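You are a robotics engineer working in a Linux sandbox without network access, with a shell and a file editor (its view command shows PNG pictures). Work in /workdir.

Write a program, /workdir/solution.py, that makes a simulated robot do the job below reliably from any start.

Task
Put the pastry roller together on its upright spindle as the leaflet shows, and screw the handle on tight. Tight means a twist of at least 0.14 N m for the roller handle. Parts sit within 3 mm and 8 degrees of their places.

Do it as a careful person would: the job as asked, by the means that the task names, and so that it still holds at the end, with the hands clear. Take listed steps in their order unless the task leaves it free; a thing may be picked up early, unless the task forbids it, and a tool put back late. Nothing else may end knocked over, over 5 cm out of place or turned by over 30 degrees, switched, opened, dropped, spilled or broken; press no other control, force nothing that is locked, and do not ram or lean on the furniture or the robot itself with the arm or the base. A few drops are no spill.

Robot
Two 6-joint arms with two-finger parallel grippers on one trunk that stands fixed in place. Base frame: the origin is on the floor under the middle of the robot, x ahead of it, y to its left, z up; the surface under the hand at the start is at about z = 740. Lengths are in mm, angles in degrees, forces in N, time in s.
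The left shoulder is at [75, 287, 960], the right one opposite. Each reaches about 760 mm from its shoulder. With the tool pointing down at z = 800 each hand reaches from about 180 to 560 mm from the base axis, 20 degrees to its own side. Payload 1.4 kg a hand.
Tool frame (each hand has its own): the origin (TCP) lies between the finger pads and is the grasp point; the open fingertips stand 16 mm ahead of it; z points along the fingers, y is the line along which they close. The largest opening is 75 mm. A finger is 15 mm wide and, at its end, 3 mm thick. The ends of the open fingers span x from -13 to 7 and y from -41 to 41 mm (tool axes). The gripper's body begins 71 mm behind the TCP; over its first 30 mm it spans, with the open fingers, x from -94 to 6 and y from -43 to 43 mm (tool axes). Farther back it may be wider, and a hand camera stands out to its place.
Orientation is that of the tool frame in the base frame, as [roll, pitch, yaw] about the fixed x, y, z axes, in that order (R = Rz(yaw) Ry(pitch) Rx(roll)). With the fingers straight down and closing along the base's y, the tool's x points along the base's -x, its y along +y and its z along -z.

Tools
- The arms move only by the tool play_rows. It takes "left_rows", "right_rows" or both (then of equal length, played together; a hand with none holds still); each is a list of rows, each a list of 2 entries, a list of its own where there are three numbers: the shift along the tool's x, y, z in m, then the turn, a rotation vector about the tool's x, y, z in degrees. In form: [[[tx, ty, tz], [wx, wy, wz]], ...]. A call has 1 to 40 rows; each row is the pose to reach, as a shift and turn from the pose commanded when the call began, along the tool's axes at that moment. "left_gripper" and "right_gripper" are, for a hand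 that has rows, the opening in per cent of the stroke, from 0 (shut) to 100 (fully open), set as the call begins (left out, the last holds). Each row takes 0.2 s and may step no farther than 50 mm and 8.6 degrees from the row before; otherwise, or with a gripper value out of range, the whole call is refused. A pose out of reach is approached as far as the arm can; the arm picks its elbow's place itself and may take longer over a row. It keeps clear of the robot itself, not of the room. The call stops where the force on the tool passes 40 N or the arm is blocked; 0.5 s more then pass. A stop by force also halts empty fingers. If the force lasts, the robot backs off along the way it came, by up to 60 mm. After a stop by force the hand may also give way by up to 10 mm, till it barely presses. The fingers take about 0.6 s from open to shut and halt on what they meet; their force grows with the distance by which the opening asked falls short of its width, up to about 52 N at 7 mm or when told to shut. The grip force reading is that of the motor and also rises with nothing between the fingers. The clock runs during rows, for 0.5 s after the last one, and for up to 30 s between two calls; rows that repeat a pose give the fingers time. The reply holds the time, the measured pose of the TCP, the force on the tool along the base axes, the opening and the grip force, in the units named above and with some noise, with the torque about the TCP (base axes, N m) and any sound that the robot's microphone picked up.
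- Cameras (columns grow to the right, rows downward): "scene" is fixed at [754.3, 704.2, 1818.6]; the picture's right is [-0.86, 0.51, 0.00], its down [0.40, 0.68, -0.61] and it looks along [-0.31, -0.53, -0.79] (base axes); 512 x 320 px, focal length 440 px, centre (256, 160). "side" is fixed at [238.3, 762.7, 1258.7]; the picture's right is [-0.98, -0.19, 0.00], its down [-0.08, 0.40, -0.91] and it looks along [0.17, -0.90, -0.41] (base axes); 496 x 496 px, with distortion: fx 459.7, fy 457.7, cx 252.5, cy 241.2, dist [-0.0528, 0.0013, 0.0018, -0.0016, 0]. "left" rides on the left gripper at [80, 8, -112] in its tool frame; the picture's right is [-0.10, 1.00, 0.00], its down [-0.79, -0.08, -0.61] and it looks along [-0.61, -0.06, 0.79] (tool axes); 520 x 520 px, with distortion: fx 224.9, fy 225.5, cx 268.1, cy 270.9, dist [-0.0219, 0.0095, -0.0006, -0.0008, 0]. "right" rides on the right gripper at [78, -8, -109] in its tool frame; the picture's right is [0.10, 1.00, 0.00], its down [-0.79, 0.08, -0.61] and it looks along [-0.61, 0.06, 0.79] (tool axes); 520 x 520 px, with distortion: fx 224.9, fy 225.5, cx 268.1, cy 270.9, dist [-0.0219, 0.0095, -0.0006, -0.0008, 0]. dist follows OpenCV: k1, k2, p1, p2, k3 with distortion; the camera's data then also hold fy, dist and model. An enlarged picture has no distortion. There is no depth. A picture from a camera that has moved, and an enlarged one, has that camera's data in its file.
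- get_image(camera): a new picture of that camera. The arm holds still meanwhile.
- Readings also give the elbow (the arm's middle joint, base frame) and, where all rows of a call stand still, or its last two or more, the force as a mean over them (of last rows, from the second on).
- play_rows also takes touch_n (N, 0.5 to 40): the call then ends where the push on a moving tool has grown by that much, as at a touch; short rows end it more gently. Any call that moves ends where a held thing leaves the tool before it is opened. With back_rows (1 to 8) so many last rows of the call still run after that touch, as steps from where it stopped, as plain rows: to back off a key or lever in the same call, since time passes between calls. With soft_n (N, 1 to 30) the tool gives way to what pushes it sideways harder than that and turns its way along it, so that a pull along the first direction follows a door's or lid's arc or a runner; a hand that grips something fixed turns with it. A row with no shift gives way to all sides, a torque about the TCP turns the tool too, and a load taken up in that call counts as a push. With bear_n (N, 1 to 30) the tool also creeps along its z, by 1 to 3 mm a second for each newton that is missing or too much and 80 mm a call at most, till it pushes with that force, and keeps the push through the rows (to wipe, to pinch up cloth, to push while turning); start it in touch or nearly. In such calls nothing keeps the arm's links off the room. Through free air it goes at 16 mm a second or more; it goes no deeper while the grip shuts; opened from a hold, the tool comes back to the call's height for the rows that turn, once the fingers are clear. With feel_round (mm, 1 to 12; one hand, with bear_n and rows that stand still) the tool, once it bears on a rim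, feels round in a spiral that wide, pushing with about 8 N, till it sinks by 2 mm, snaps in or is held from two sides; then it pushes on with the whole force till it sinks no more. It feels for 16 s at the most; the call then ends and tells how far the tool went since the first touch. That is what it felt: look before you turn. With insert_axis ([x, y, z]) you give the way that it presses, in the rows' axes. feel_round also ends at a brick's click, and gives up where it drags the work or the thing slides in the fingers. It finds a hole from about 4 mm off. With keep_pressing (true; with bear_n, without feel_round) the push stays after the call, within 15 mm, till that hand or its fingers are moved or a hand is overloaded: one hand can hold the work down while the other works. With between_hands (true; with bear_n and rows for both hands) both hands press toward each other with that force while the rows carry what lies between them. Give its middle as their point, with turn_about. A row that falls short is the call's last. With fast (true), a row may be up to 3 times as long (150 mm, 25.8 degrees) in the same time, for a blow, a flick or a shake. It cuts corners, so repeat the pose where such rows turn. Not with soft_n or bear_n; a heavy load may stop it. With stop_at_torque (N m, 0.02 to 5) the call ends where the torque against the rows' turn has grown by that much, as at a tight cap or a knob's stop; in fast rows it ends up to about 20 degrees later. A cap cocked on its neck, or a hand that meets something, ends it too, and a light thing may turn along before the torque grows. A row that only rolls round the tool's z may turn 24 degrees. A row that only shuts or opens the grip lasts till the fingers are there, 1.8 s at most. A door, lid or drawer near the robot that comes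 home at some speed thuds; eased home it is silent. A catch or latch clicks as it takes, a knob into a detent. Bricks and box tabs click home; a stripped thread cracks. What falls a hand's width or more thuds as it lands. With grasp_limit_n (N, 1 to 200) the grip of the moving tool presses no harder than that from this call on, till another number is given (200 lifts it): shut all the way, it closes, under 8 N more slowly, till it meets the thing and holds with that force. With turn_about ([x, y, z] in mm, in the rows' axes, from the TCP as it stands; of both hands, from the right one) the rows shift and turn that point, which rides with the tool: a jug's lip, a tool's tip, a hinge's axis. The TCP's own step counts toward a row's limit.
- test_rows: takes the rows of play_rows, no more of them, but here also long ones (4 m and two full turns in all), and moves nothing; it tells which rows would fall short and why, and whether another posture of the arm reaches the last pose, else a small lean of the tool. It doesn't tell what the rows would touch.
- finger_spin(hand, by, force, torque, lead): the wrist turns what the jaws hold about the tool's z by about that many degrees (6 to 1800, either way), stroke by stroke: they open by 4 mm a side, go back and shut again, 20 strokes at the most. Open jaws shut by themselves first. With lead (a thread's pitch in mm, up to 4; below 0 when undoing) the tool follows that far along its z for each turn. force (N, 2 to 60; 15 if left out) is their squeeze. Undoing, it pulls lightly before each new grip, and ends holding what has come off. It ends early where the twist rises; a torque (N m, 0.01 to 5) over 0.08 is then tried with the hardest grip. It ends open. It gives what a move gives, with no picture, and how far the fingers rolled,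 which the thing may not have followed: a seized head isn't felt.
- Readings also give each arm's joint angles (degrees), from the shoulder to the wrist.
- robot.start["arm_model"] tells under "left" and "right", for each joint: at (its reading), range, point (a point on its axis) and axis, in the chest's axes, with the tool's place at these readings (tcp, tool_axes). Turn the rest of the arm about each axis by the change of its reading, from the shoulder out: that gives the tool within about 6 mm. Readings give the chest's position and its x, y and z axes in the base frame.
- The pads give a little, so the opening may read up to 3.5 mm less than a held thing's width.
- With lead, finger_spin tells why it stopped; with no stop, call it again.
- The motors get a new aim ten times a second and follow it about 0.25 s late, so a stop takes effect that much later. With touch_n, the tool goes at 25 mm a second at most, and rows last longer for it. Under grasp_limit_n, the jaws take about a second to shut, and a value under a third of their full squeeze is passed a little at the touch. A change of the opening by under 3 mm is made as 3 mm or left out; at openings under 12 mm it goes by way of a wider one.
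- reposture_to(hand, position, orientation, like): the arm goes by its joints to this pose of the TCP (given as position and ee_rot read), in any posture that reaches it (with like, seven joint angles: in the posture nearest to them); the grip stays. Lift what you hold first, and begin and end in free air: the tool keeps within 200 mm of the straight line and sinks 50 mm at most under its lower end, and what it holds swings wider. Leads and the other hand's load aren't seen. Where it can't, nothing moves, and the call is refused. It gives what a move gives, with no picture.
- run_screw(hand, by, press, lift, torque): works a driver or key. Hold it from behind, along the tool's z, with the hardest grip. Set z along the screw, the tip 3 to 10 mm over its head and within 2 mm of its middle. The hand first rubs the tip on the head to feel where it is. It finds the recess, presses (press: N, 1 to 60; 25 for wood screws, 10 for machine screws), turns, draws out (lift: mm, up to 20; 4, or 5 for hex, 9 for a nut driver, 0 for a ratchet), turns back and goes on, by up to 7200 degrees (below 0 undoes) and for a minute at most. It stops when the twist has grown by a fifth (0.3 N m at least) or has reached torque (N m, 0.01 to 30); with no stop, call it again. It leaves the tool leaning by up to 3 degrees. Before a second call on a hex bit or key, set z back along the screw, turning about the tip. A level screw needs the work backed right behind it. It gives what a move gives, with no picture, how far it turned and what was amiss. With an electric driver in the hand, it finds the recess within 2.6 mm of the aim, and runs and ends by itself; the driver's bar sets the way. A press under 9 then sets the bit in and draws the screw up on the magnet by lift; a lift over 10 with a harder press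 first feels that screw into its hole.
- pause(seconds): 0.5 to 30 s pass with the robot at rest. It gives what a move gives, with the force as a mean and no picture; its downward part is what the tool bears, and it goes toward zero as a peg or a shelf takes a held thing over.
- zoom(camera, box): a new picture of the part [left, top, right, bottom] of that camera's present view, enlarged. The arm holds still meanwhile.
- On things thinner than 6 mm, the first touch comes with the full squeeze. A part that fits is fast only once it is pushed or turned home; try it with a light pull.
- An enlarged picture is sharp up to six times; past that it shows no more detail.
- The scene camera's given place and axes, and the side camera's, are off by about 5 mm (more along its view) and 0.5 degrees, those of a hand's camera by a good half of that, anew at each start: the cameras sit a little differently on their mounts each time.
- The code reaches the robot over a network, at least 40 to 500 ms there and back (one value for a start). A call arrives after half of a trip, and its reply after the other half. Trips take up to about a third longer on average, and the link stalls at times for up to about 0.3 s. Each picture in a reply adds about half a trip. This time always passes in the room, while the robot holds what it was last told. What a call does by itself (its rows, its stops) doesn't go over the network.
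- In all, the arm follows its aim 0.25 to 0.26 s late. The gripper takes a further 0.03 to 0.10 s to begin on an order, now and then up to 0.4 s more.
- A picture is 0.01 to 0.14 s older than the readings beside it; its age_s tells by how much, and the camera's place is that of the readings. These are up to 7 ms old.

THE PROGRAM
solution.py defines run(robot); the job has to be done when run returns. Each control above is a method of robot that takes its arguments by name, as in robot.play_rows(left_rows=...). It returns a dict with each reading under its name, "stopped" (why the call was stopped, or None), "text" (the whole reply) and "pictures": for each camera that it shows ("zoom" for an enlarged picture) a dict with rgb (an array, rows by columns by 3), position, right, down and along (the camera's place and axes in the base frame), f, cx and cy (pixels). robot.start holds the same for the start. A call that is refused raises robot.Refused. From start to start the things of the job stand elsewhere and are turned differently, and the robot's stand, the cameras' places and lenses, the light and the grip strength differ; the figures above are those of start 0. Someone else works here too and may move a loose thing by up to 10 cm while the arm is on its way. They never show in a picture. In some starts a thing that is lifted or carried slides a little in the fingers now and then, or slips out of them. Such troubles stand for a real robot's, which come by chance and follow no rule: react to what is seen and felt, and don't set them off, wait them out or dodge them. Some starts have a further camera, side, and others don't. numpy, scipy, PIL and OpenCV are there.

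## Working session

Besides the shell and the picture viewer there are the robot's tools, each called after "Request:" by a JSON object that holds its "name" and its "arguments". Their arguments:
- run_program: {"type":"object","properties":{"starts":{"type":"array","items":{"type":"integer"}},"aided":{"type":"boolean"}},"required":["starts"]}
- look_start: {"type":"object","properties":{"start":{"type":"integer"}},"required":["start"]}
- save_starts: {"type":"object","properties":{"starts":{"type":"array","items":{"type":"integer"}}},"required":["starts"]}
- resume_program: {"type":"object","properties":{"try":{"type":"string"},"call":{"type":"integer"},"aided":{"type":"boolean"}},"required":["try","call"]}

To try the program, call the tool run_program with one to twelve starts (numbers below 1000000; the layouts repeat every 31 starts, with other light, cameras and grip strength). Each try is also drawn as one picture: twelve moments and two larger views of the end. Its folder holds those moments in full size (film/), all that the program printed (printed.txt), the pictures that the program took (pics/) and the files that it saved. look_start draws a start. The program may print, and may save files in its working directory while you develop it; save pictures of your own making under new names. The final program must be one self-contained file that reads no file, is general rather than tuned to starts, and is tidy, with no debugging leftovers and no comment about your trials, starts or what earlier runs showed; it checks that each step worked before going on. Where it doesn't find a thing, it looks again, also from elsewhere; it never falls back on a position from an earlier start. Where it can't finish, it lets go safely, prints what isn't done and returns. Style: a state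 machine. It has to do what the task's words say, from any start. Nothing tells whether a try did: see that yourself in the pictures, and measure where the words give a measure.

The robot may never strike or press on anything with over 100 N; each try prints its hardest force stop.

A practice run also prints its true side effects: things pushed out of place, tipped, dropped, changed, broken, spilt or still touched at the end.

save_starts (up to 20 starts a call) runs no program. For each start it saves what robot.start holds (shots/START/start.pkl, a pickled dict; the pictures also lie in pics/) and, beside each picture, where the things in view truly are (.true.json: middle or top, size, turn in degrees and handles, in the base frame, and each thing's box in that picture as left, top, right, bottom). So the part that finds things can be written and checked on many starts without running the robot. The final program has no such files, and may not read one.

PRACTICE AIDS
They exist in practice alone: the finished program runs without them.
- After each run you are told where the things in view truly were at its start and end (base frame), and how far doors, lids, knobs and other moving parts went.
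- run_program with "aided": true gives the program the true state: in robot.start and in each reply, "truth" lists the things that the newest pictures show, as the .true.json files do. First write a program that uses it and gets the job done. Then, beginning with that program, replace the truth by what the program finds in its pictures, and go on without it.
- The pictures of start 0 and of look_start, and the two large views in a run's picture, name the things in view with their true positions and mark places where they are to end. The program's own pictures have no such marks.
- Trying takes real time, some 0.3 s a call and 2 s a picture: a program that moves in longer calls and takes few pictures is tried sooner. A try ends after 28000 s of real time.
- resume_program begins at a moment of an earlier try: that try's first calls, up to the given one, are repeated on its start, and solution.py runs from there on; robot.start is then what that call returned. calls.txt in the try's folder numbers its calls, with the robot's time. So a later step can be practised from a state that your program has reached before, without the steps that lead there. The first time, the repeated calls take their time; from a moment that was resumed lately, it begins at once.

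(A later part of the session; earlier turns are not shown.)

```bash
cd /workdir/dev; cat src/b_view.py src/b_zoom.py
```

```text
# ---------------------------------------------------------------------------- pictures


class View:
    """A picture with its lens and the camera's pose."""

    def __init__(self, picture, arm=None, wood=None):
        self.rgb = picture["rgb"]
        self.focal = np.array([picture["f"], picture.get("fy", picture["f"])], float)
        self.centre = np.array([picture["cx"], picture["cy"]], float)
        self.dist = np.array(picture.get("dist", np.zeros(5)), float)
        self.origin = np.array(picture["position"], float)
        self.axes = np.array([picture["right"], picture["down"], picture["along"]], float).T
        self.size = np.array(self.rgb.shape[1::-1])
        self.given, self.arm = (self.origin, self.axes), arm
        if arm:
            self.q, self.read = arm.q, arm.read
            self.correct(arm.offsets, arm.shift)
        logs = np.log(cv2.GaussianBlur(self.rgb.astype(np.float32), (0, 0), 0.8) + 6)
        tint = np.dstack([logs[..., 0] - logs[..., 1], logs[..., 2] - logs[..., 1], logs[..., 1]])
        self.wood = wood_tint(tint) if wood is None else wood
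        self.tint = tint - self.wood  # redness, blueness and lightness against the table's wood

    def correct(self, twist, shift):
        """Mend the given pose by the wrist's errors, or by a fixed camera's own turn."""
        origin, axes = self.given
        if self.arm:
            error = wrist_error(self.arm.side, self.q, twist)
            origin = self.read[0] + error @ (origin - self.read[0] + self.read[1] @ self.arm.mount)
        else:
            error = turn(twist)
        self.origin, self.axes = origin + shift, error @ axes

    def pixels(self, points):
        local = (np.asarray(points, float) - self.origin) @ self.axes
        x, y = np.moveaxis(local[..., :2] / np.maximum(local[..., 2:], 1.0), -1, 0)
        k1, k2, p1, p2, k3 = self.dist
        r2 = np.minimum(x * x + y * y, 4.0)
        gain = 1 + r2 * (k1 + r2 * (k2 + r2 * k3))
        bent = np.stack([x * gain + 2 * p1 * x * y + p2 * (r2 + 2 * x * x),
                         y * gain + p1 * (r2 + 2 * y * y) + 2 * p2 * x * y], axis=-1)
        return bent * self.focal + self.centre

    def local_rays(self, pixels):
        plain = (np.asarray(pixels, float).reshape(-1, 1, 2) - self.centre) / self.focal
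        plain = cv2.undistortPoints(plain, np.eye(3), self.dist)[:, 0]
        return unit(np.c_[plain, np.ones(len(plain))])

    def rays(self, pixels):
        return self.local_rays(pixels) @ self.axes.T

    def on_level(self, pixels, z):
        """Where the rays through pixels meet the level plane at height z."""
        rays = self.rays(pixels)
        return self.origin + rays * ((z - self.origin[2]) / np.minimum(rays[:, 2:], -1e-3))

    def shows(self, pixels, margin=0):
        return np.all((pixels >= margin) & (pixels <= self.size - 1 - margin), axis=-1)

    def look_up(self, image, points):
        """The values of an image of this view at points in space; zero outside it."""
        pixels = self.pixels(points)
        at = np.clip(np.round(pixels), 0, self.size - 1).astype(int)
        return image[at[..., 1], at[..., 0]] * self.shows(pixels)

    def mask(self, colour):
        red, blue, light = np.moveaxis(self.tint, -1, 0)
        if colour == "red":
            return grown((red > 0.45) & (light > -2.6)) & (red > 0.3)
        if colour == "blue":
            return grown((red < -0.4) & (blue > 0.7)) & (blue > 0.42)
        if colour == "navy":
            return (red < -0.17) & (blue > 0.27) & (blue < 0.8) & (light < -0.8)
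        if colour == "pale":
            bluish = grown((red < -0.33) & (blue > 0.45), 3)
            return (red < -0.06) & (blue > 0.13) & (light > -0.8) & ~bluish
        if colour == "brass":
            return (blue < -0.45) & (red < 0.08 - 0.09 * blue) & (light > -1.4)
        if colour == "orange":
            return (blue < -0.3) & (red >= 0.08 - 0.09 * blue) & (red < 0.5) & (light > -1.6)
        wood = (abs(red) < 0.07) & (abs(blue + 0.05) < 0.17) & (light > -0.9)
        if colour == "wood":
            return wood
        # Wood in any light: its colour deepens in the shade.
        shade = np.clip(-light, 0, None)
        return wood | (abs(red - 0.12 * shade) < 0.06) & (abs(blue + 0.45 * shade) < 0.17) & (shade < 1)


def grown(mask, by=2):
    return ndimage.binary_dilation(mask, iterations=by)


def wood_tint(tint):
    """The table's own tint in a wide picture, which takes out the camera's colour cast."""
    red, blue, light = np.moveaxis(tint, -1, 0)
    woody = (red > 0.12) & (red < 0.38) & (blue > -0.68) & (blue < -0.25) & (light > 4.2)
    if woody.sum() < 500:
        woody = light > np.median(light)
    return np.median(tint[woody], axis=0)


# ---------------------------------------------------------------------------- finding things


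@dataclass(eq=False)
class Thing:
    """A part somewhere: its middle and its axis (a handle's points to its steel end)."""
    kind: Kind
    point: np.ndarray
    axis: np.ndarray


def outlines(mask, least=10):
    """The convex outline of each whole blob in a mask, with the share of it that is filled."""
    mask = cv2.morphologyEx(mask.astype(np.uint8), cv2.MORPH_CLOSE, np.ones((3, 3), np.uint8))
    for contour in cv2.findContours(mask, cv2.RETR_EXTERNAL, cv2.CHAIN_APPROX_SIMPLE)[0]:
        hull = cv2.convexHull(contour)
        area = cv2.contourArea(hull)
        corners = hull[:, 0]
        if area >= least and corners.min() > 0 and np.all(corners < np.array(mask.shape[::-1]) - 1):
            yield corners.astype(float), cv2.contourArea(contour) / area


def middle_of(outline):
    moments = cv2.moments(outline[:, :2].astype(np.float32))
    if moments["m00"] < 1:
        return outline.mean(axis=0)
    return np.array([moments["m10"] / moments["m00"], moments["m01"] / moments["m00"], outline[0, 2]])


def wood_around(view, wood, outline, gap=9.0):
    """The share of bare table on a line that runs round an outline."""
    middle = middle_of(outline)
    ways = np.array([level_direction(yaw) for yaw in range(0, 360, 12)])
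    reach = ((outline - middle) @ ways.T).max(axis=0)
    return view.look_up(wood, middle + ways * (reach[:, None] + gap)).mean()


# What of a lying ring shows in its colour: height of its middle, width, and thickness.
RING_LOOKS = {CRIMPER: (7, 49, 8), SPIKED: (8, 43, 9), LONG: (9, 22, 18), SHORT: (5, 22, 10),
              COLLAR: (7, 25, 5)}


def find_rings(view, wood):
    for kind, (height, width, thickness) in RING_LOOKS.items():
        for corners, _ in outlines(view.mask(kind.colour)):
            outline = view.on_level(corners, TABLE + height)
            middle = middle_of(outline)
            away = (middle - view.origin) * [1, 1, 0]
            stretch = np.linalg.norm(away) / (view.origin[2] - middle[2])
            across = np.ptp(outline @ np.cross(UP, unit(away))) / width
            along = np.ptp(outline @ unit(away)) / (width + thickness * stretch)
            if (stretch < 4 and 0.72 < across < 1.3 and 0.62 < along < 1.35
                    and wood_around(view, wood, outline) > 0.55):
                yield Thing(kind, np.r_[middle[:2], TABLE + kind.height / 2], UP)


def find_plates(view, wood):
    for corners, _ in outlines(view.mask("navy"), 60):
        outline = view.on_level(corners, TABLE + 6)
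        middle, sides, yaw = cv2.minAreaRect(outline[:, :2].astype(np.float32))
        if (100 < max(sides) < 150 and 65 < min(sides) < 110
                and wood_around(view, wood, outline) > 0.45):
            yield Thing(PLATE, np.r_[middle, TABLE + 4],
                        level_direction(yaw + (90 if sides[1] > sides[0] else 0)))


def handle_body(middle, axis):
    """The corners of the wooden part of a handle that lies on one of its six faces."""
    side = np.cross(UP, axis)
    six = np.radians(np.arange(0, 360, 60))
    section = HANDLE.radius * (np.outer(np.cos(six), side) + np.outer(np.sin(six), UP))
    return middle + np.r_[section - 37.5 * axis, section + 27.5 * axis]


def overlap(a, b):
    """Intersection over union of the convex hulls of two sets of pixels."""
    a, b = (cv2.convexHull(p.astype(np.float32)) for p in (a, b))
    both = cv2.intersectConvexConvex(a, b)[0]
    return both / (cv2.contourArea(a) + cv2.contourArea(b) - both + 1e-6)


def find_handles(view, wood):
    pale = cv2.blur(view.mask("pale").astype(np.float32), (3, 3))
    for corners, filled in outlines(view.mask("orange"), 40):
        outline = view.on_level(corners, TABLE + 14)
        middle = middle_of(outline)
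        if filled < 0.7 or not 45 < np.ptp(outline, axis=0).max() < 160:
            continue
        fit, yaw = max((overlap(corners, view.pixels(handle_body(
            middle + 5 * level_direction(yaw), level_direction(yaw)))), yaw)
            for yaw in range(0, 180, 5))
        if fit < 0.6 or wood_around(view, wood, outline) < 0.65:
            continue
        ends = level_direction(yaw) * [[1], [-1]]
        cap = np.array(list(product((34, 38, 42), (-7, 0, 7), (0, 6, 11))), float)
        steel = [view.look_up(pale, middle + cap @ [end, np.cross(UP, end), UP]).mean() for end in ends]
        axis = ends[np.argmax(steel)]
        yield Thing(HANDLE, middle + 5 * axis, axis * max(np.ptp(steel), 0.01))


def find_things(view):
    """All that looks like a part lying on the table in a wide picture."""
    wood = view.mask("shaded wood")
    handles = list(find_handles(view, wood))
    caps = [h.point + end * 32 * unit(h.axis) for h in handles for end in (1, -1)]
    rings = [ring for ring in find_rings(view, wood)
             if ring.kind is not COLLAR or all(flat_distance(ring.point, cap) > 17 for cap in caps)]
    return [thing for thing in rings + handles + list(find_plates(view, wood))
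            if 100 < thing.point[0] < 900 and abs(thing.point[1]) < 650]


# ---------------------------------------------------------------------------- close looks
# A shape is an array of short pieces of edge, each five points in space.

CLEAR, FAINT = 0.56, 0.45  # the strength of a fit that needs no second try, and the least one
ALONG_PIECE = np.linspace(-0.4, 0.4, 5)


def arc(frame, radius, z, middle=0.0, span=360.0):
    """An arc round a frame's z axis; its angle counts from the frame's x axis."""
    count = int(np.clip(np.radians(span) * radius / 3.5, 3, 14))
    steps = (np.arange(count)[:, None] + 0.5 + ALONG_PIECE) / count - 0.5
    angle = np.radians(middle + span * steps)
    local = np.dstack([radius * np.cos(angle), radius * np.sin(angle), np.full(angle.shape, z)])
    return frame[0] + local @ frame[1].T


def stroke(frame, a, b, count):
    steps = (np.arange(count)[:, None] + 0.5 + ALONG_PIECE) / count
    return frame[0] + (np.array(a) + steps[..., None] * np.subtract(b, a)) @ frame[1].T


def walls(view, frame, radius, low, high, count):
    """The two lines along which a cylinder's wall turns out of sight."""
    x = radius ** 2 / ((view.origin - frame[0]) @ frame[1][:, 0])
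    y = np.sqrt(radius ** 2 - x ** 2)
    return np.concatenate([stroke(frame, (x, way * y, low), (x, way * y, high), count)
                           for way in (1, -1)])


def facing(view, point, axis):
    """A frame at a point with z along an axis and x toward the camera."""
    y = unit(np.cross(axis, view.origin - point))
    return point, np.array([np.cross(y, axis), y, axis]).T


def ring_shape(view, kind, point, axis):
    frame, top = facing(view, point, axis), kind.height / 2
    if kind is CRIMPER:
        parts = [arc(frame, 12.6, top), arc(frame, 13.1, top - 0.5, 0, 180), arc(frame, 5.9, top),
                 arc(frame, 5.3, top - 0.6, 180, 150)]
    elif kind is SPIKED:
        parts = [arc(frame, 17.8, top), arc(frame, 5.4, top)]
    else:
        parts = [arc(frame, kind.radius - 0.5, top), arc(frame, kind.radius, top - 0.5, 0, 170),
                 arc(frame, kind.radius, 0.3 - top, 0, 160), arc(frame, 6.0, top),
                 arc(frame, 5.3, top - 0.7, 180, 150),
                 walls(view, frame, kind.radius, 1 - top, top - 1, int(kind.height / 3))]
    return np.concatenate(parts)


def tip_shape(view, point, axis):
    frame = facing(view, point, axis)
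    return np.concatenate([arc(frame, 3.0, 0), arc(frame, SHAFT_RADIUS, -9.2, 0, 170),
                           arc(frame, 3.95, -8, 0, 120), walls(view, frame, 3.95, -7, -2, 2),
                           walls(view, frame, SHAFT_RADIUS, -42, -11, 9)])


def collar_shape(view, top, axis):
    """The end collar, seen from about its own height."""
    frame = facing(view, top, axis)
    return np.concatenate([arc(frame, COLLAR.radius, z, 0, 170) for z in (-0.5, -8.6)]
                          + [walls(view, frame, COLLAR.radius, -8, -1, 8)])


def capped_tip_shape(view, point, axis):
    """The threaded tip with the end collar round it."""
    frame = facing(view, point, axis)
    return np.concatenate([arc(frame, 3.0, 0, 0, 160), walls(view, frame, 3.7, -7.5, -2.5, 3),
                           collar_shape(view, point + (SHOULDER - TIP) * axis, axis)])


def ferrule_shape(view, foot, axis):
    """The handle's steel end; the axis points from its foot into the handle."""
    frame = facing(view, foot, axis)
    return np.concatenate([arc(frame, FERRULE_RADIUS, z, 0, 170) for z in (0.45, 9.8)]
                          + [walls(view, frame, FERRULE_RADIUS, 1, 9, 8)])


def handle_shape(view, point, axis, face):
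    """A handle's steel end and its long edges; face is the way one of its six faces looks."""
    frame = facing(view, point + HANDLE.height / 2 * axis, -axis)
    parts = [ferrule_shape(view, frame[0], -axis)]
    for corner in heading(face @ frame[1]) + np.arange(30, 360, 60):
        if abs(wrap(corner)) < 110:
            x, y, _ = HANDLE.radius * level_direction(corner)
            parts.append(stroke(frame, (x, y, 13), (x, y, 66 if x > 7 else 36), 8))
    return np.concatenate(parts)


def finger_shape(pose, gap):
    outline = [(-14, 0, 6.5), (-5, 0, 16), (7, 0, 16), (7, 1.5, 16), (7, 4.2, 6)]
    corners = [(np.array(outline) + [0, gap / 2, 0]) * [1, way, 1] for way in (1, -1)]
    return np.concatenate([stroke(pose, a, b, count) for side in corners
                           for a, b, count in zip(side, side[1:], (2, 4, 2, 4))])


def edge_strength(view, blur, pixels, normals):
    """How clearly, from 0 to 1, the picture has an edge along each piece."""
    image = cv2.GaussianBlur(np.sqrt(view.rgb.astype(np.float32)), (0, 0), blur)
    at = pixels.reshape(len(pixels), -1, 2).astype(np.float32)
    slope = sum(cv2.remap(cv2.Sobel(image, -1, 1 - k, k), at, None, cv2.INTER_LINEAR)
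                .reshape(*pixels.shape[:3], 3) * normals[..., k, None] for k in (0, 1))
    step = np.linalg.norm(slope.mean(axis=2), axis=-1) * blur / 3.2
    return step / (step + 0.7)


def lattice(spans, halves):
    """All combinations of evenly spaced numbers, so many each side of zero up to a span."""
    steps = [span * np.arange(-half, half + 1) / max(half, 1) for span, half in zip(spans, halves)]
    return np.stack(np.meshgrid(*steps), axis=-1).reshape(-1, len(steps))


def fit_shape(view, shape, reach, distance):
    """The numbers x for which shape(x) lies best on the picture's edges, and how well it does.

    x holds a shift across, up and along the line of sight, then two turns, then any length
    of the shape's own; reach holds how far each may go.
    """
    reach, x = np.array(reach, float), np.zeros(len(reach))
    scale = view.focal[0] / distance
    for blur, side, share in ((0.45, None, 1.0), (0.25, 0.6, 0.7), (0.14, 0.25, 0.25), (0.12, 0.08, 0.08)):
        pixels = view.pixels(shape(x))
        slopes = np.array([view.pixels(shape(x + one)) - pixels for one in np.eye(len(x))])
        normals = unit(np.gradient(pixels, axis=1))[..., ::-1] * [1, -1]
        blur = max(blur * scale, 0.8)
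        if side is None:  # search the whole reach, without the turns
            halves = np.round(reach * np.linalg.norm(slopes, axis=-1).mean(axis=(1, 2)) / scale / 0.7)
            halves[3:5] = 0
            tries = lattice(0.9 * reach, halves)
            strength = np.concatenate([
                edge_strength(view, blur, pixels + np.tensordot(some, slopes, 1), normals).mean(axis=1)
                for some in np.array_split(tries, len(tries) // 4000 + 1)])
        else:  # refine, with each piece moving only across itself
            spans = np.r_[side, side, share * reach[2:5], np.full(len(x[5:]), side)]
            tries = lattice(spans, [2, 2, 3, 2, 2, 2][:len(x)])
            moves = np.round(tries @ (slopes * normals).sum(axis=-1).mean(axis=-1) * 4).astype(int)
            most = abs(moves).max()
            profiles = edge_strength(view, blur, pixels + np.multiply.outer(
                np.arange(-most, most + 1) / 4, normals), normals)
            strength = np.take_along_axis(profiles, moves + most, axis=0).mean(axis=1)
        best = np.argmax(strength - 0.002 * (((x + tries) / reach) ** 2).sum(axis=1))
        x = x + tries[best]
    return x, strength[best]


def fit_upright(view, shape, point, axis, reach):
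    """Fit shape(view, point, axis, ...) near a guess: the point, axis, ... and the fit's strength."""
    sight = unit(point - view.origin)
    across = unit(np.cross(sight, axis))
    ways = np.array([across, np.cross(across, sight), sight])
    turns = np.array([across, np.cross(across, axis)])

    def placed(x):
        return point + x[:3] @ ways, turn(x[3:5] @ turns) @ axis, *x[5:]

    x, strength = fit_shape(view, lambda x: shape(view, *placed(x)), reach,
                            np.linalg.norm(point - view.origin))
    return *placed(x), strength


def fit_part(view, kind, point, axis, reach, face=UP):
    def shape(view, point, axis):
        return handle_shape(view, point, axis, face) if kind is HANDLE else ring_shape(view, kind, point, axis)

    return fit_upright(view, shape, point, axis, (reach, reach, 10, 5, 3))


def best_fit(view, kind, point, axis, reach, pivot, face=UP):
    """Fit a part and, if that is weak, try again farther round and turned about a pivot."""
    best = fit_part(view, kind, point, axis, reach, face)
    for angle in (0, 8, -8, 16, -16, 26, -26):
        if best[2] > CLEAR:
            break
        swivel = turn(angle * pivot)
        best = max(best, fit_part(view, kind, point, swivel @ axis, max(reach, 11), swivel @ face),
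                   key=lambda fit: fit[2])
    return best


def fit_tip(view, point, reach, shape=tip_shape):
    return fit_upright(view, shape, point, UP, (reach, reach, 12, 0.3, 3))


def fit_joint(view, foot, reach, most):
    """The handle's foot, the gap (up to most) from it down to the collar, and the fit's strength."""
    def shape(view, foot, axis, gap):
        top = foot - (most / 2 + gap) * axis
        return np.concatenate([ferrule_shape(view, foot, axis), collar_shape(view, top, axis)])

    foot, _, gap, strength = fit_upright(view, shape, foot, UP, (reach, reach, reach + 2, 2, 3, most / 2))
    return foot, most / 2 + gap, strength


def colour_on_top(view, kind, point):
    """The colour that shows round the shaft, where the top of a ring should be."""
    frame = facing(view, point, UP)
    points = np.concatenate([arc(frame, radius, kind.height / 2, 0, 220) for radius in (7.5, 8.5, 9.5)])
    return next((colour for colour in ("brass", "blue", "red")
                 if view.look_up(view.mask(colour), points).mean() > 0.4), "pale")


def fit_fingers(view, pose, gap):
    """How far the fingertips show from where they should, and the fit's strength."""
    sight = unit(pose[0] + pose[1] @ FINGERTIP - view.origin)
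    ways = np.array([pose[1][:, 1], np.cross(pose[1][:, 1], sight), sight])
    x, strength = fit_shape(view, lambda x: finger_shape((pose[0] + x @ ways, pose[1]), gap),
                            (8, 8, 16), 146.0)
    return x @ ways, strength
```

```bash
cd /workdir/dev; cat src/d_survey.py src/e_room.py
```

```text
# ---------------------------------------------------------------------------- the survey


class Sighting:
    """A thing seen in one view, kept as a ray so that it follows the view's corrections."""

    def __init__(self, view, thing):
        self.view, self.kind, self.axis, self.z = view, thing.kind, thing.axis, thing.point[2]
        self.ray = unit((thing.point - view.origin) @ view.axes)

    @property
    def point(self):
        ray = self.view.axes @ self.ray
        return self.view.origin + ray * (self.z - self.view.origin[2]) / min(ray[2], -0.05)

    def miss(self, point):
        """How far from this sighting a point would show, in pixels."""
        return (unit((point - self.view.origin) @ self.view.axes) - self.ray) * self.view.focal[0]


def sightings_in(views):
    return [Sighting(view, thing) for view in views for thing in find_things(view)]


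def rough_wrist(arm, sightings):
    """The wrist errors, on a coarse grid, at which most sightings of a kind fall together."""
    grid = np.array(list(product(np.arange(-6, 6.1, 1.5), repeat=3)))
    seen = [s for s in sightings if s.view.arm in (arm, None)]
    places = np.zeros((len(grid), len(seen), 2), np.float32)
    for k, s in enumerate(seen):
        places[:, k] = s.point[:2]
        if s.view.arm:
            axes = [turn_vector(wrist_error(arm.side, s.view.q, one)) for one in np.eye(3)]
            turns = Rotation.from_rotvec((grid - arm.offsets) @ axes, degrees=True)
            origins = s.view.read[0] + turns.apply(s.view.origin - s.view.read[0])
            rays = turns.apply(s.view.axes @ s.ray)
            places[:, k] = (origins + rays * (s.z - origins[:, 2:]) / np.minimum(rays[:, 2:], -0.05))[:, :2]
    score = -0.01 * (grid ** 2).sum(axis=1)
    for (i, a), (j, b) in combinations(enumerate(seen), 2):
        if a.kind is b.kind and a.view is not b.view:
            score += np.exp(-0.5 * (flat_distance(places[:, i], places[:, j]) / 16) ** 2)
    return grid[np.argmax(score)]


def gather(sightings, within):
    """Groups of sightings of one thing each, the best supported first."""
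    points = np.array([s.point for s in sightings]).reshape(-1, 3)
    kinds = np.array([s.kind.name for s in sightings])
    apart = np.where(kinds[:, None] == kinds, flat_distance(points[:, None], points), np.inf)
    left, groups = np.ones(len(sightings), bool), []
    while left.any():
        seed = np.argmax((np.exp(-2 * (apart / within) ** 2) * left).sum(axis=1) * left)
        members = left & (apart[seed] < within)
        groups.append([s for s, member in zip(sightings, members) if member])
        left &= ~members
    return groups


def place_of(group):
    return np.median([s.point for s in group], axis=0)


def adjust(arms, views, groups):
    """Calibrate the arms and the fixed cameras so that all views agree on where things are."""
    groups = [group for group in groups if len(group) > 1]
    owners = arms + [view for view in views if not view.arm]
    spread = np.concatenate([[4.0] * 3 + [7.0] * 3 if owner in arms else [0.5] * 3 + [6.0] * 3
                             for owner in owners])
    places = np.array([place_of(group) for group in groups]).reshape(-1, 3)

    def misses(x):
        errors = x[:len(spread)].reshape(-1, 2, 3)
        for view in views:
            view.correct(*errors[owners.index(view.arm or view)])
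        places[:, :2] = x[len(spread):].reshape(-1, 2)
        seen = [s.miss(place) * (0.4 if s.kind in (PLATE, HANDLE) else 1.0)
                for place, group in zip(places, groups) for s in group]
        return np.r_[0.7 * x[:len(spread)] / spread, np.ravel(seen)]

    start = np.zeros((len(owners), 2, 3))
    start[:len(arms)] = [(arm.offsets, arm.shift) for arm in arms]
    best = least_squares(misses, np.r_[start.ravel(), places[:, :2].ravel()], loss="soft_l1",
                         x_scale="jac", ftol=1e-3).x
    misses(best)
    for arm, (offsets, shift) in zip(arms, best[:len(spread)].reshape(-1, 2, 3)):
        arm.offsets, arm.shift = offsets, shift


def calibrate(arms, views):
    sightings = sightings_in(views)
    for arm in arms:
        arm.offsets = rough_wrist(arm, sightings)
        for view in views:
            if view.arm is arm:
                view.correct(arm.offsets, arm.shift)
    for within in (35.0, 15.0):
        adjust(arms, views, gather(sightings_in(views), within))


def before_spindle(view, point, spindle):
    """Whether a point shows where the spindle and its stack may stand in a view."""
    shaft = spindle + np.outer(np.linspace(10, TIP - TABLE, 30), UP) - view.origin
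    return np.min(np.linalg.norm(np.cross(shaft, unit(point - view.origin)), axis=1)) < 24


def thing_of(group):
    kind, axes = group[0].kind, np.array([s.axis for s in group])
    if kind is PLATE:
        axes = axes * np.sign(axes @ axes[0])[:, None]
    return Thing(kind, place_of(group), unit(axes.sum(axis=0) + 1e-6 * axes[0]))


def take_stock(views, plate=None):
    """The spindle's plate and all loose things in the views, the best supported first."""
    sightings = sightings_in(views)
    plates = gather([s for s in sightings if s.kind is PLATE], 25.0)
    if plate is None and plates:
        plate = thing_of(plates[0])
    if plate is None:
        return None, []
    loose = [s for s in sightings if s.kind is not PLATE
             and flat_distance(s.point, plate.point) < 480
             and not before_spindle(s.view, s.point, plate.point)]
    things = []
    for thing in map(thing_of, gather(loose, 18.0)):
        if all(room_between(thing, other) > -5 for other in things + [plate]):
            things.append(thing)
    return plate, things


def distance_to(thing, points):
    """The signed distance of points from a thing that lies on the table."""
    away = np.asarray(points, float) - thing.point
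    height = abs(away[..., 2]) - (14.0 if thing.kind is HANDLE else thing.kind.height / 2)
    if thing.kind in (PLATE, HANDLE):
        length, width = (60.0, 40.0) if thing.kind is PLATE else (37.5, 15.0)
        sides = [abs(away @ thing.axis) - length, abs(away @ np.cross(UP, thing.axis)) - width]
    else:
        sides = [np.linalg.norm(away[..., :2], axis=-1) - thing.kind.radius]
    sides = np.array(sides + [height])
    return np.linalg.norm(np.maximum(sides, 0), axis=0) + np.minimum(sides.max(axis=0), 0)


def room_between(a, b):
    """The gap between two things on the table; below zero they would overlap."""
    ends = np.outer([-23, 0, 23], a.axis) if a.kind is HANDLE else np.zeros((1, 3))
    gap = distance_to(b, (a.point + ends) * [1, 1, 0] + b.point[2] * UP)
    return gap.min() - a.kind.radius
# ---------------------------------------------------------------------------- room to move

FINGER = ((16, -5, 3), (8, -12, 4.5), (-2, -22, 6.5), (-12, -30, 9), (-25, -42, 14),
          (-39, -54, 20), (-52, -82, 25))  # sections: z, farthest x, thickness
PARKED = np.array([-4.0, -28.0, 100.0, 78.0, 90.0, 0.0])
PLATFORM = np.array([162.0, 848.0])  # x and z of the front top edge of the robot's own platform


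@lru_cache(maxsize=None)
def hand_balls(side, gap):
    """Balls (x, y, z, radius) in the tool frame that cover the hand."""
    balls = [(x, way * (gap / 2 + out), z, 0 if z > -20 else 4)
             for z, far, thickness in FINGER for x in np.linspace(7, far, 3 + (far < -50) * 2)
             for way in (1, -1) for out in (0, thickness)]
    balls += [(x, y, -75, 16) for x in np.linspace(-82, -7, 5) for y in np.linspace(-32, 32, 4)]
    balls += [(-44, 0, z, 34) for z in range(-100, -201, -25)]
    balls += [(x, 5 * side, -121, 8) for x in range(0, 80, 15)]  # the camera's stalk
    balls += [(87 + 0.79 * a + 0.61 * b, 7 * side + y, -121 + 0.61 * a - 0.79 * b, 6)
              for a, b, y in product((-7, 7), repeat=3)]
    return np.array(balls)


def arm_balls(arm, q, gap, load=np.zeros((0, 4))):
    """Balls in the base frame that cover an arm, its hand and the balls of its load."""
    point, axes = arm.pose_at(q)
    balls = np.r_[hand_balls(arm.side, round(gap)), load]
    balls[:, :3] = point + balls[:, :3] @ axes.T
    shoulder, elbow, wrist, cuff = arm_chain(arm.side, q)[0] + arm.shift
    outward = unit(np.cross(cuff - wrist, level_direction(-arm.side * q[0] + 90)))
    links = np.r_[np.linspace(shoulder, elbow, 4), np.linspace(elbow, wrist, 8),
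                  np.linspace(wrist, cuff, 3), [cuff + 55 * outward]]
    return np.r_[balls, np.c_[links, np.full(len(links), 38.0)]]


def off_platform(arm, balls):
    """The least gap from an arm's balls to the robot's platform, which it refuses to come near."""
    beyond = np.maximum((balls[:, :3] - arm.shift - 12 * UP)[:, [0, 2]] - PLATFORM, 0)
    return (np.linalg.norm(beyond, axis=1) - balls[:, 3]).min()


def apart(balls, others):
    """The least gap between the larger balls of two sets."""
    a, b = balls[balls[:, 3] > 5], others[others[:, 3] > 5]
    return (np.linalg.norm(a[:, None, :3] - b[:, :3], axis=-1) - a[:, 3:] - b[:, 3]).min()


def signed_distance(mask):
    return ndimage.distance_transform_edt(~mask) - ndimage.distance_transform_edt(mask)


class Bench:
    """What stands on the table, and how much room it leaves."""
    CELL, CORNER, CELLS = 4.0, np.array([100.0, -700.0]), (220, 350)
    CLUTTER_HEIGHT = 45.0

    def __init__(self):
        self.plate, self.things, self.stack = None, [], []
        self.bare = np.zeros(self.CELLS, bool)
        self.clutter = self.backdrop = np.zeros(self.CELLS)
        cells = np.moveaxis(np.indices(self.CELLS), 0, -1) * self.CELL + self.CORNER
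        self.grid = np.dstack([cells, np.full(self.CELLS, TABLE)])

    @property
    def top(self):
        """The height of the stack's top on the spindle."""
        return SEAT + sum(kind.height for kind in self.stack)

    def on_spindle(self, z):
        return np.r_[self.plate.point[:2], z]

    def chart(self, views):
        """Chart as clutter all that is neither bare table nor a known thing.

        Clutter well behind the spindle, such as the leaflet, is taken to rise steeply.
        """
        for view in views:
            self.bare |= view.look_up(view.mask("wood"), self.grid)
        for thing in self.things + [self.plate]:
            self.bare |= distance_to(thing, self.grid) < 22
        clutter = ndimage.binary_opening(~self.bare, np.ones((3, 3)))
        self.clutter = signed_distance(clutter) * self.CELL
        behind = ndimage.binary_opening(clutter & (self.grid[..., 0] > self.plate.point[0] + 130),
                                        np.ones((10, 10)))
        self.backdrop = signed_distance(behind) * self.CELL

    def charted(self, chart, points):
        cells = np.round((points[..., :2] - self.CORNER) / self.CELL)
        cells = np.clip(cells, 0, np.array(self.CELLS) - 1).astype(int)
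        return chart[cells[..., 0], cells[..., 1]]

    def room(self, balls, but=None):
        """The least gap from balls to the spindle, the clutter and all things but one."""
        points, height = balls[:, :3], balls[:, 2] - TABLE
        gaps = [np.maximum(self.charted(self.clutter, points), height - self.CLUTTER_HEIGHT),
                0.93 * self.charted(self.backdrop, points) + 0.37 * height]
        gaps += [distance_to(thing, points) for thing in self.things + [self.plate] if thing is not but]
        aside = flat_distance(points, self.plate.point)
        gaps += [np.hypot(np.maximum(aside - radius, 0), np.maximum(points[:, 2] - z, 0)) - 4
                 for radius, z in ((26.0 if self.stack else 21.0, self.top), (SHAFT_RADIUS, TIP))]
        return (np.min(gaps, axis=0) - balls[:, 3]).min()

    def update(self, view, near):
        """Take over from a close view where the things round a point now lie."""
        seen = [thing for thing in take_stock([view], self.plate)[1]
                if flat_distance(thing.point, near) < 170]
        moved = np.array([[min(flat_distance(a.point, b.point), 130) if a.kind is b.kind else 130
                           for b in self.things] for a in seen]).reshape(len(seen), len(self.things))
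        known = {i: self.things[j] for i, j in zip(*linear_sum_assignment(moved)) if moved[i, j] < 130}
        for i, thing in known.items():
            thing.point, thing.axis = seen[i].point, seen[i].axis
        return list(known.values())


def clearance(bench, arm, q, gap, other, load=np.zeros((0, 4))):
    """The room that an arm has in a posture, with the balls of the other arm given."""
    balls = arm_balls(arm, q, gap, load)
    return min(bench.room(balls), (balls[:, 2] - balls[:, 3]).min() - TABLE - 12,
               off_platform(arm, balls) * 4 + 12, apart(balls, other) - 30)


def sweep(a, b):
    """A measure, in degrees, of how far the arm moves between postures."""
    return np.max(abs(b - a) * [1, 1, 1, 0.7, 0.6, 0.5], axis=-1)


def joint_path(stops, step=3.0):
    path = []
    for a, b in zip(stops, stops[1:]):
        count = int(np.ceil(sweep(a, b) / step + 1e-6))
        path += [a + (b - a) * (k + 1) / count for k in range(count)]
    return path


def find_stops(start, goal, free):
    """Postures from start to goal with free ways between them, by growing a tree from each end."""
    chance = np.random.default_rng(0)
    trees = [[start]], [[goal]]
    for attempt in range(1200):
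        grown_tree, other = trees if attempt % 2 else trees[::-1]
        branch = grown_tree[chance.integers(len(grown_tree))]
        if attempt:
            step = chance.normal([0, -0.8, 0, 0.2, 0, 0], [0.5, 0.8, 1, 1, 0.4, 0.4])
            q = np.clip(branch[-1] + step * chance.choice([4, 10, 20]), *(RANGES + [5, -5]).T)
            if q[0] < min(start[0], goal[0], 0) or not free(branch[-1], q):
                continue
            branch = branch + [q]
            grown_tree.append(branch)
        nearest = min(other, key=lambda stops: sweep(stops[-1], branch[-1]))
        if free(branch[-1], nearest[-1]):
            stops = branch + nearest[::-1]
            return stops if attempt % 2 else stops[::-1]
    return None


def route(arm, goal, room_at):
    """A joint path to a posture that keeps clear of everything, slower where room is scarce."""
    ends = np.array([arm.q, goal])
    at_ends = np.array([room_at(q) for q in ends])

    def free(a, b):
        share = 0.0
        while share < 1:
            q = a + (b - a) * share
            spare = room_at(q) - min(20.0, *(at_ends - 4 + 0.6 * sweep(ends, q)))
            if spare < 0:
                return False
            share += max(spare / 14, 1.0) / max(sweep(a, b), 1.0)
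        return True

    stops = find_stops(arm.q, goal, free) if at_ends[1] > 0 else None
    if stops is None:
        raise Setback(f"the {arm.name} arm finds no clear way")
    stops, path = [arm.q] + joint_path(stops, 6.0), [arm.q]
    while len(stops) > 1:  # cut the corners
        far = next(k for k in range(len(stops) - 1, 0, -1) if k == 1 or free(stops[0], stops[k]))
        path, stops = path + joint_path([stops[0], stops[far]], 3.0), stops[far:]
    pace = np.clip(np.array([room_at(q) for q in path[1:]]) / 13, 1.2, 3.5)
    time = np.r_[0, np.cumsum(sweep(np.array(path[:-1]), np.array(path[1:])) / pace)]
    rows = np.linspace(0, time[-1], int(time[-1]) + 2)[1:]
    return list(np.array([np.interp(rows, time, joint) for joint in np.array(path).T]).T)
```

```bash
cd /workdir/dev; cat src/f_plan.py spy.py build.sh
```

```text
# ---------------------------------------------------------------------------- planning grasps

HOVER = 50.0  # how high the fingertips stand over a thing before they go down to it
STAND_OFF = 58.0  # how far the open hand draws back from the spindle
LEANS = (*range(-25, 46, 5), 48, 51, 53)  # beyond these the camera would meet the table


@dataclass
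class Hold:
    """A thing in the fingers: its middle, its axis and its upward side as it lay, in tool axes."""
    kind: Kind
    point: np.ndarray
    axis: np.ndarray
    lay: np.ndarray

    @classmethod
    def of(cls, thing, pose):
        """The hold that comes of shutting the fingers, which centre the thing and square a handle."""
        point, axes = pose
        axis = unit(thing.axis @ axes * [1, thing.kind is not HANDLE, 1])
        return cls(thing.kind, (thing.point - point) @ axes * [1, 0, 1], axis, UP @ axes)

    @property
    def up(self):
        """The side that points up on the spindle; a handle's steel end goes down."""
        return -self.axis if self.kind is HANDLE else self.axis

    @property
    def balls(self):
        if self.kind is HANDLE:
            return np.c_[self.point + np.outer(np.linspace(-26, 26, 5), self.axis), np.full(5, 16)]
        return np.c_[self.point + self.kind.radius * np.array(
            [np.cross(self.axis, way) for way in np.r_[np.eye(3), -np.eye(3)]]), np.full(6, 5)]

    def thing(self, pose):
        return Thing(self.kind, pose[0] + pose[1] @ self.point, pose[1] @ self.axis)

    def foot(self, pose):
        """The middle of the face that meets the spindle first."""
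        return pose[0] + pose[1] @ (self.point - self.up * self.kind.height / 2)

    def pose(self, middle, yaw, up):
        """The pose of a hand heading toward yaw that holds the thing there with a side up."""
        axes = hand_axes(yaw, np.degrees(np.arctan2(-up[0], -up[2])))
        axes = turn_between(axes @ up, UP) @ axes
        return middle - axes @ self.point, axes

    def standing(self, foot, yaw):
        return self.pose(foot + self.kind.height / 2 * UP, yaw, self.up)


@dataclass
class Grasp:
    """A way to take a thing; yaw is the hand's heading at the spindle, if it can go straight there."""
    arm: Arm
    thing: Thing
    axes: np.ndarray
    gap: float
    askew: float = 0.0
    yaw: float = None

    def resembles(self, other):
        return (self.arm is other.arm and flat_distance(self.thing.point, other.thing.point) < 15
                and np.linalg.norm(turn_vector(self.axes @ other.axes.T)) < 20)

    def square_up(self):
        """Turn about the plumb line so that the fingers close square to a handle."""
        across = np.cross(UP, self.thing.axis)
        self.axes = turn(wrap(heading(across) - heading(self.axes[:, 1]) + self.askew, 180) * UP) @ self.axes

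    def pose(self, above=0.0):
        """The tool's pose with its lowest corner so high above the table."""
        corners = np.array(list(product((7, -5), (-self.gap / 2, self.gap / 2), (16,)))) @ self.axes.T
        z = TABLE + above - corners[:, 2].min()
        if self.thing.kind is HANDLE:
            middle = self.thing.point - 6 * self.thing.axis
            ahead = (z - above - middle[2]) / -self.axes[2, 2]
            return middle - ahead * self.axes[:, 2] + above * UP, self.axes
        lean = np.degrees(np.arctan2(-self.axes[2, 0], -self.axes[2, 2]))
        ahead = unit(np.cross(self.axes[:, 1], UP)) * (5.5 - 0.11 * max(lean, 0))
        return np.r_[(self.thing.point - ahead - self.axes @ FINGERTIP)[:2], z], self.axes


def grasps_of(arm, thing):
    """Ways to set the fingers round a thing, each with what it costs in awkwardness."""
    width = 2 * thing.kind.radius
    bearing = arm.bearing(thing.point)
    for spare in (24, 13):
        gap, cost = min(width + spare, 75.0), (24 - spare) * 0.8
        if thing.kind is HANDLE:
            for end, lean, roll, askew in product((1, -1), LEANS, (0, 15, -15, 28, -28),
                                                  (0, 20, -20)):
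                axes = turn(roll * thing.axis) @ hand_axes(heading(-end * thing.axis) + askew, lean)
                yield (cost + 0.5 * abs(lean + 12) + 2 * abs(roll) + 3 * abs(askew),
                       Grasp(arm, thing, axes, min(gap + abs(askew) / 2, 75.0), askew))
        else:
            for lean, swing in product(LEANS[3:], (0, 15, -15, 30, -30, 45, -45, 60, -60, 80, -80)):
                yield (cost + 0.5 * abs(lean - 25) + 4 * max(lean - 45, 0) + 0.12 * abs(swing),
                       Grasp(arm, thing, hand_axes(bearing + swing, lean), gap))


def room_for(bench, grasp):
    """The least gap to other things on the way down to a grasp; None if it is out of reach."""
    arm, gaps = grasp.arm, []
    for above in (0.0, 20.0, HOVER):
        q = arm.joints_for(grasp.pose(above), 5.0, 3.0)
        if q is None:
            return None
        balls = arm_balls(arm, q, grasp.gap)
        outward = (arm.side * balls[:, 1] + balls[:, 3]).max()
        if (off_platform(arm, balls) < 3 or (balls[:, 2] - balls[:, 3] < TABLE + 3)[balls[:, 3] > 5].any()
                or outward > max(375, arm.side * grasp.thing.point[1] + 130)):
            return None
        gaps.append(bench.room(balls, grasp.thing))
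    return min(gaps)


def can_stand(bench, arm, hold, yaw, heights, spare=6.0, back=0.0):
    """Whether an arm can hold a part on the spindle, with its foot at each of some heights."""
    feet = [bench.on_spindle(z) - back * level_direction(yaw) for z in heights]
    qs = [arm.joints_for(hold.standing(foot, yaw), spare, 12.0) for foot in feet]
    return (all(q is not None for q in qs)
            and clearance(bench, arm, qs[0], 50, arm_balls(arm.partner, PARKED, 75)) > 12)


def half_stroke(bench, arm, hold):
    """How far to each side of its bearing an arm can swing round with the handle."""
    bearing = arm.bearing(bench.plate.point)
    return next((swing for swing in (60, 55, 50, 45, 40) if all(
        can_stand(bench, arm, hold, bearing + way * swing, [SHOULDER], 10.0) for way in (1, -1))), None)


def yaw_at_spindle(bench, arm, hold):
    """A heading with which an arm can put what it holds on the spindle; None if there is none."""
    bearing = arm.bearing(bench.plate.point)
    if hold.kind is HANDLE:
        fits = (can_stand(bench, arm, hold, bearing, [TIP + 45, SHOULDER]) and half_stroke(bench, arm, hold)
                and can_stand(bench, arm, hold, bearing, [SHOULDER + 10], back=STAND_OFF))
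        return bearing if fits else None
    return next((bearing + swing for swing in (0, 15, -15)
                 if can_stand(bench, arm, hold, bearing + swing, [TIP + 45, TIP - 90])), None)


def plan_grasp(bench, arms, things, failed):
    """The best way to take one of some things, unlike the grasps that have failed.

    It is one that leads straight to the spindle if possible.
    """
    options = [(cost + 0.04 * abs(flat_distance(thing.point, arm_root(arm.side)) - 400)
                + 45 * sum(grasp.resembles(other) for other in failed), grasp)
               for arm in arms for thing in things for cost, grasp in grasps_of(arm, thing)]
    best, least, yaws = None, np.inf, {}
    for cost, grasp in sorted(options, key=lambda option: option[0]):
        if cost >= least:
            break
        room = room_for(bench, grasp)
        if room is None or room < 1.0:
            continue
        hold = Hold.of(grasp.thing, grasp.pose())
        key = grasp.arm.name, *np.round(hold.up, 2)
        if key not in yaws:
            yaws[key] = yaw_at_spindle(bench, grasp.arm, hold) if abs(hold.up[1]) < 0.1 else None
        grasp.yaw = yaws[key]
        cost += 3 * max(12 - room, 0) + (60 if grasp.yaw is None else 0)
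        if cost < least:
            best, least = grasp, cost
    return best


def plan_spot(bench, arm, hold):
    """A pose in which to lay a held thing down where it is easier to take."""
    height = 13.0 if hold.kind is HANDLE else hold.kind.height / 2
    spots = bench.grid[::5, ::5].reshape(-1, 3) + height * UP
    room = np.min([bench.charted(bench.clutter, spots), distance_to(bench.plate, spots) - 25]
                  + [distance_to(thing, spots) for thing in bench.things], axis=0)
    room -= 38 if hold.kind is HANDLE else hold.kind.radius
    costs = (abs(flat_distance(spots, arm_root(arm.side)) - 390) + 2 * np.maximum(330 - spots[:, 0], 0)
             + 3 * np.maximum(45 - room, 0) + np.maximum(arm.side * spots[:, 1] - 230, 0)
             + 0.15 * flat_distance(spots, arm.pose[0]) + 1000 * (room < 12))
    options = []
    for k, swing in product(np.argsort(costs)[:150], range(-150, 151, 30)):
        bearing = arm.bearing(spots[k])
        pose = hold.pose(spots[k], bearing + swing, hold.lay)
        amiss = wrap(heading(pose[1] @ -hold.axis) - bearing) if hold.kind is HANDLE else swing
        options.append((costs[k] + abs(amiss), pose))
    for cost, pose in sorted(options, key=lambda option: option[0]):
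        gap = min(2 * hold.kind.radius + 20, 75.0)
        if cost < 1000 and (room_for(bench, Grasp(arm, hold.thing(pose), pose[1], gap)) or 0) > 8:
            return pose
    raise Setback(f"there is no free spot for the {hold.kind.name}")




# ======== development harness (not part of the solution) ========
import pickle, time, traceback, builtins
np.set_printoptions(precision=1,suppress=True,linewidth=220)
LOG=open('log.txt','w'); KEEP=[]; JOB=[None]
def log(*a): builtins.print(*a,file=LOG,flush=True)
def print(*a): log('PRINT',*a); builtins.print(*a)
class Spy:
    def __init__(s,r): s.r=r; s.start=r.start; s.truth=[]; s.Refused=r.Refused; s.n=0; s.t=0
    def __getattr__(s,n):
        def f(**k):
            s.n+=1; o=getattr(s.r,n)(**k); s.t=o.get('time_s',s.t)
            if n in('get_image','zoom'): s.truth=o.get('truth',[])
            if o.get('stopped'): log('    STOP',s.n,o['stopped'][:150])
            for l in o.get('text','').split('\n'):
                if ': ' not in l[:45] or any(w in l for w in('sound','heard','reach')):
                    if n=='play_rows' and l and not l.startswith('stopped') and 'allow a turn' not in l: log('    TEXT',s.n,l[:200])
            return o
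        return f
def tr(name,near):
    c=[np.array(t['centre'],float) for t in JOB[0].robot.truth if t['name']==name]
    return min(c,key=lambda p:np.linalg.norm(p-near)) if c else np.full(3,np.nan)
STATE=['']
def keep(v,**k):
    a=v.arm; j=JOB[0]
    KEEP.append(dict(tag=STATE[0],call=j.robot.n,jpg=cv2.imencode('.png',v.rgb)[1],focal=v.focal,centre=v.centre,dist=v.dist,given=v.given,origin=v.origin,axes=v.axes,wood=v.wood,name=a and a.name,pose=a and a.pose,read=a and a.read,gap=a and a.gap,truth=j.robot.truth,kind=j.wanted.name,**k))
_init=View.__init__
def _vinit(s,*a,**k): _init(s,*a,**k); keep(s)
View.__init__=_vinit
def _wrapfit(name):
    f=globals()[name]
    def g(view,*a,**k):
        r=f(view,*a,**k); KEEP[-1].setdefault('fits',[]).append((name,[x.name if isinstance(x,Kind) else x for x in a if not callable(x)],r))
        if name!='fit_fingers':
            guess=a[1] if isinstance(a[0],Kind) else a[0]
            F=facing(view,r[0],UP)[1]*[-1,-1,1]; log(f'    {name} #{len(KEEP)-1} moved',(r[0]-guess)@F,'axis',r[1]@F*57.3,'s',round(float(r[2]),2))
        else: log('    fingers',r)
        return r
    globals()[name]=g
for _n in [n for n in('fit_part','fit_tip','fit_fingers') if n in globals()]: _wrapfit(_n)
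def _wrapstate(name):
    f=getattr(Job,name)
    def g(s,*a,**k):
        STATE[0]=name; log(f'{name} call {s.robot.n} t {s.robot.t:.0f}',*((s.wanted.name,) if name=='choose' else ()))
        pickle.dump((s.robot.n,name,{k:v for k,v in snapshot(s).items()}),SNAP); SNAP.flush()
        r=f(s,*a,**k); a_=s.arm
        if name=='calibrate': log('  ',[(x.offsets,x.shift,x.mount) for x in s.arms],s.bench.plate.point,sorted(t.kind.name[:2] for t in s.bench.things)); cv2.imwrite('clutter.png',np.clip(np.minimum(s.bench.clutter*6+60,s.bench.backdrop*6),0,255).astype('u1')[::-1,::-1])
        if name=='choose' and s.grasp: g_=s.grasp; log('  ',g_.arm.name,g_.thing.point,'yaw',round(heading(np.cross(g_.axes[:,1],UP))),'lean',round(np.degrees(np.arctan2(-g_.axes[2,0],-g_.axes[2,2]))),'roll',round(g_.axes[2,1]*57),'gap',g_.gap,'syaw',g_.yaw and round(g_.yaw))
        if name=='take': log('   hold',s.hold.point,'gap',a_.gap)
        return r
    g.__name__=name; setattr(Job,name,g)
SNAP=open('snap.pkl','wb')
def snapshot(j):
    ids={}
    def pack(o):
        if isinstance(o,Kind): return ('K',o.name)
        if isinstance(o,View): return ('V',{k:pack(v) for k,v in o.__dict__.items() if k not in('rgb','tint')})
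        if isinstance(o,(Arm,Thing,Grasp,Hold,Bench,Visit)):
            if id(o) in ids: return ('R',ids[id(o)])
            ids[id(o)]=len(ids); return ('O',ids[id(o)],type(o).__name__,{k:pack(v) for k,v in o.__dict__.items() if k not in('robot','reply','grid','bare')})
        if isinstance(o,(list,tuple)) and not (o and isinstance(o[0],np.ndarray)): return ('L',[pack(x) for x in o])
        return ('P',o.astype('f2') if isinstance(o,np.ndarray) and o.size>9999 else o)
    return {k:pack(v) for k,v in j.__dict__.items() if k!='robot' and not callable(v)}
def restore(j,snap):
    objs={}; kinds={k.name:k for k in(CRIMPER,SPIKED,LONG,SHORT,COLLAR,HANDLE,PLATE)}
    def un(p):
        if p[0]=='K': return kinds[p[1]]
        if p[0]=='R': return objs[p[1]]
        if p[0]=='L': return [un(x) for x in p[1]]
        if p[0]=='P': return p[1].astype(float) if isinstance(p[1],np.ndarray) and p[1].dtype=='f2' else p[1]
        if p[0]=='V': o=View.__new__(View); o.__dict__.update({k:un(v) for k,v in p[1].items()}); return o
        c=globals()[p[2]]; o=Bench() if c is Bench else Arm(j.robot,'left') if c is Arm and 'left_position' in j.robot.start else c.__new__(c); objs[p[1]]=o
        if c is Arm: o.robot=j.robot
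        o.__dict__.update({k:un(v) for k,v in p[3].items()})
        if c is Bench: o.bare=o.clutter>0
        return o
    j.__dict__.update({k:un(v) for k,v in snap.items()})
import inspect as _i
for _n,_f in list(Job.__dict__.items()):
    if _i.isfunction(_f) and _n not in('__init__','run','check_grip','lift','back_off','see_joint','let_go','park','draw_back','overview','sight_closely') and len(_i.signature(_f).parameters)==1: _wrapstate(_n)
def _wrapsight(name):
    _sight=getattr(Job,name)
    def _s(s,*a):
        t0=s.arm.tip; h0=s.hold.point; r=_sight(s,*a); seen,tip=s.hold,s.arm.tip; c=seen.thing(s.arm.pose).point; F=np.array([level_direction(s.visit.yaw),level_direction(s.visit.yaw+90),UP]).T
        e=((c-tip)-(tr(seen.kind.name,c)-tr('roller spindle',tip)-105*UP))@F
        log('    ERR',seen.kind.name[:6],s.arm.name,e,'miss',(seen.foot(s.arm.pose)-tip)@F,'tilt',(s.arm.pose[1]@seen.up@F)[:2]*57.3,*(('close',(tip-t0)@F,s.arm.pose[1]@(seen.point-h0)@F) if not a else ()))
        return r
    setattr(Job,name,_s)
_wrapsight('sight'); _wrapsight('sight_closely')
_settle=Job.settle
def _se(s,pose,*a,**k):
    n=s.robot.n; r=_settle(s,pose,*a,**k); log('    settle',s.robot.n-n,s.arm.pose[0]-pose[0]); return r
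Job.settle=_se
NUDGE=[0]; MOVES=[]
_play=Arm.play
def _pl(s,aims,**k):
    q0,a0=s.q,inverse(s.side,s.aim)[0]; r=_play(s,aims,**k)
    MOVES.append(dict(call=s.robot.n,t=s.robot.t,state=STATE[0],nudge=NUDGE[0],side=s.side,q0=q0,a0=a0,q1=s.q,a1=inverse(s.side,s.aim)[0],forth=s.forth.copy(),lag=s.lag.copy(),known=s.aim_known,ok=r,rows=len(aims),kind=JOB[0].hold and JOB[0].hold.kind.name,F=s.reply[s.name+'_contact_force'],gap=s.gap,opts=k)); return r
Arm.play=_pl
_nudge=Arm.nudge
def _nu(s,*a):
    n=s.robot.n; NUDGE[0]=1; r=_nudge(s,*a); NUDGE[0]=0; log('    nudge',s.robot.n-n,round(r,1)); return r
Arm.nudge=_nu
_fj=fit_joint
QUIET=[0]
def fit_joint(v,p,*m):
    r=_fj(v,p,*m); j=JOB[0]; a=j.arm; T=j.robot.truth
    log('    joint #%d'%(len(KEEP)-1),r[0]-p,'gap',round(r[1],1),'s',round(float(r[2]),2),'F',a.reply[a.name+'_contact_force'],[(t['centre'],t['yaw'],t['tilt']) for t in T if t['name'] in('roller handle','roller spindle')]); return r
_follow=Arm.follow
def _fo(s,*a,**k):
    r=_follow(s,*a,**k)
    if STATE[0]=='screw':
        QUIET.append((s.gap,s.twist))
        if len(QUIET)==5: log('    gaps',[x[0] for x in QUIET[1:]],'Tz',[x[1] for x in QUIET[1:]],'grip',s.reply[s.name+'_grip_force'],'F',s.reply[s.name+'_contact_force']); del QUIET[1:]
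    return r
Arm.follow=_fo
RESUME=None
def run(robot):
    t0=time.time()
    try:
        if RESUME:
            j=Job.__new__(Job); j.robot=Spy(robot); JOB[0]=j; f=open(f'/workdir/runs/{RESUME[0]}/snap.pkl','rb')
            while True:
                n,name,snap=pickle.load(f)
                if n==RESUME[1] and name==RESUME[2]: break
            base=Job.__new__(Job)
            if 'left_position' in robot.start: Job.__init__(j,j.robot)
            restore(j,snap); j.robot.n=n
            first=getattr(j,RESUME[3] if len(RESUME)>3 else name); j.calibrate=first
        else: j=Job(Spy(robot)); JOB[0]=j
        j.run()
    except Exception: log(traceback.format_exc()); raise
    finally: log('END',round(time.time()-t0),'s real',len(KEEP),'pics'); pickle.dump(KEEP,open('keep.pkl','wb')); pickle.dump(MOVES,open('moves.pkl','wb'))
#!/bin/bash
cd /workdir/dev; cat src/*.py > sol.py; cat sol.py "$@" > ../solution.py
```

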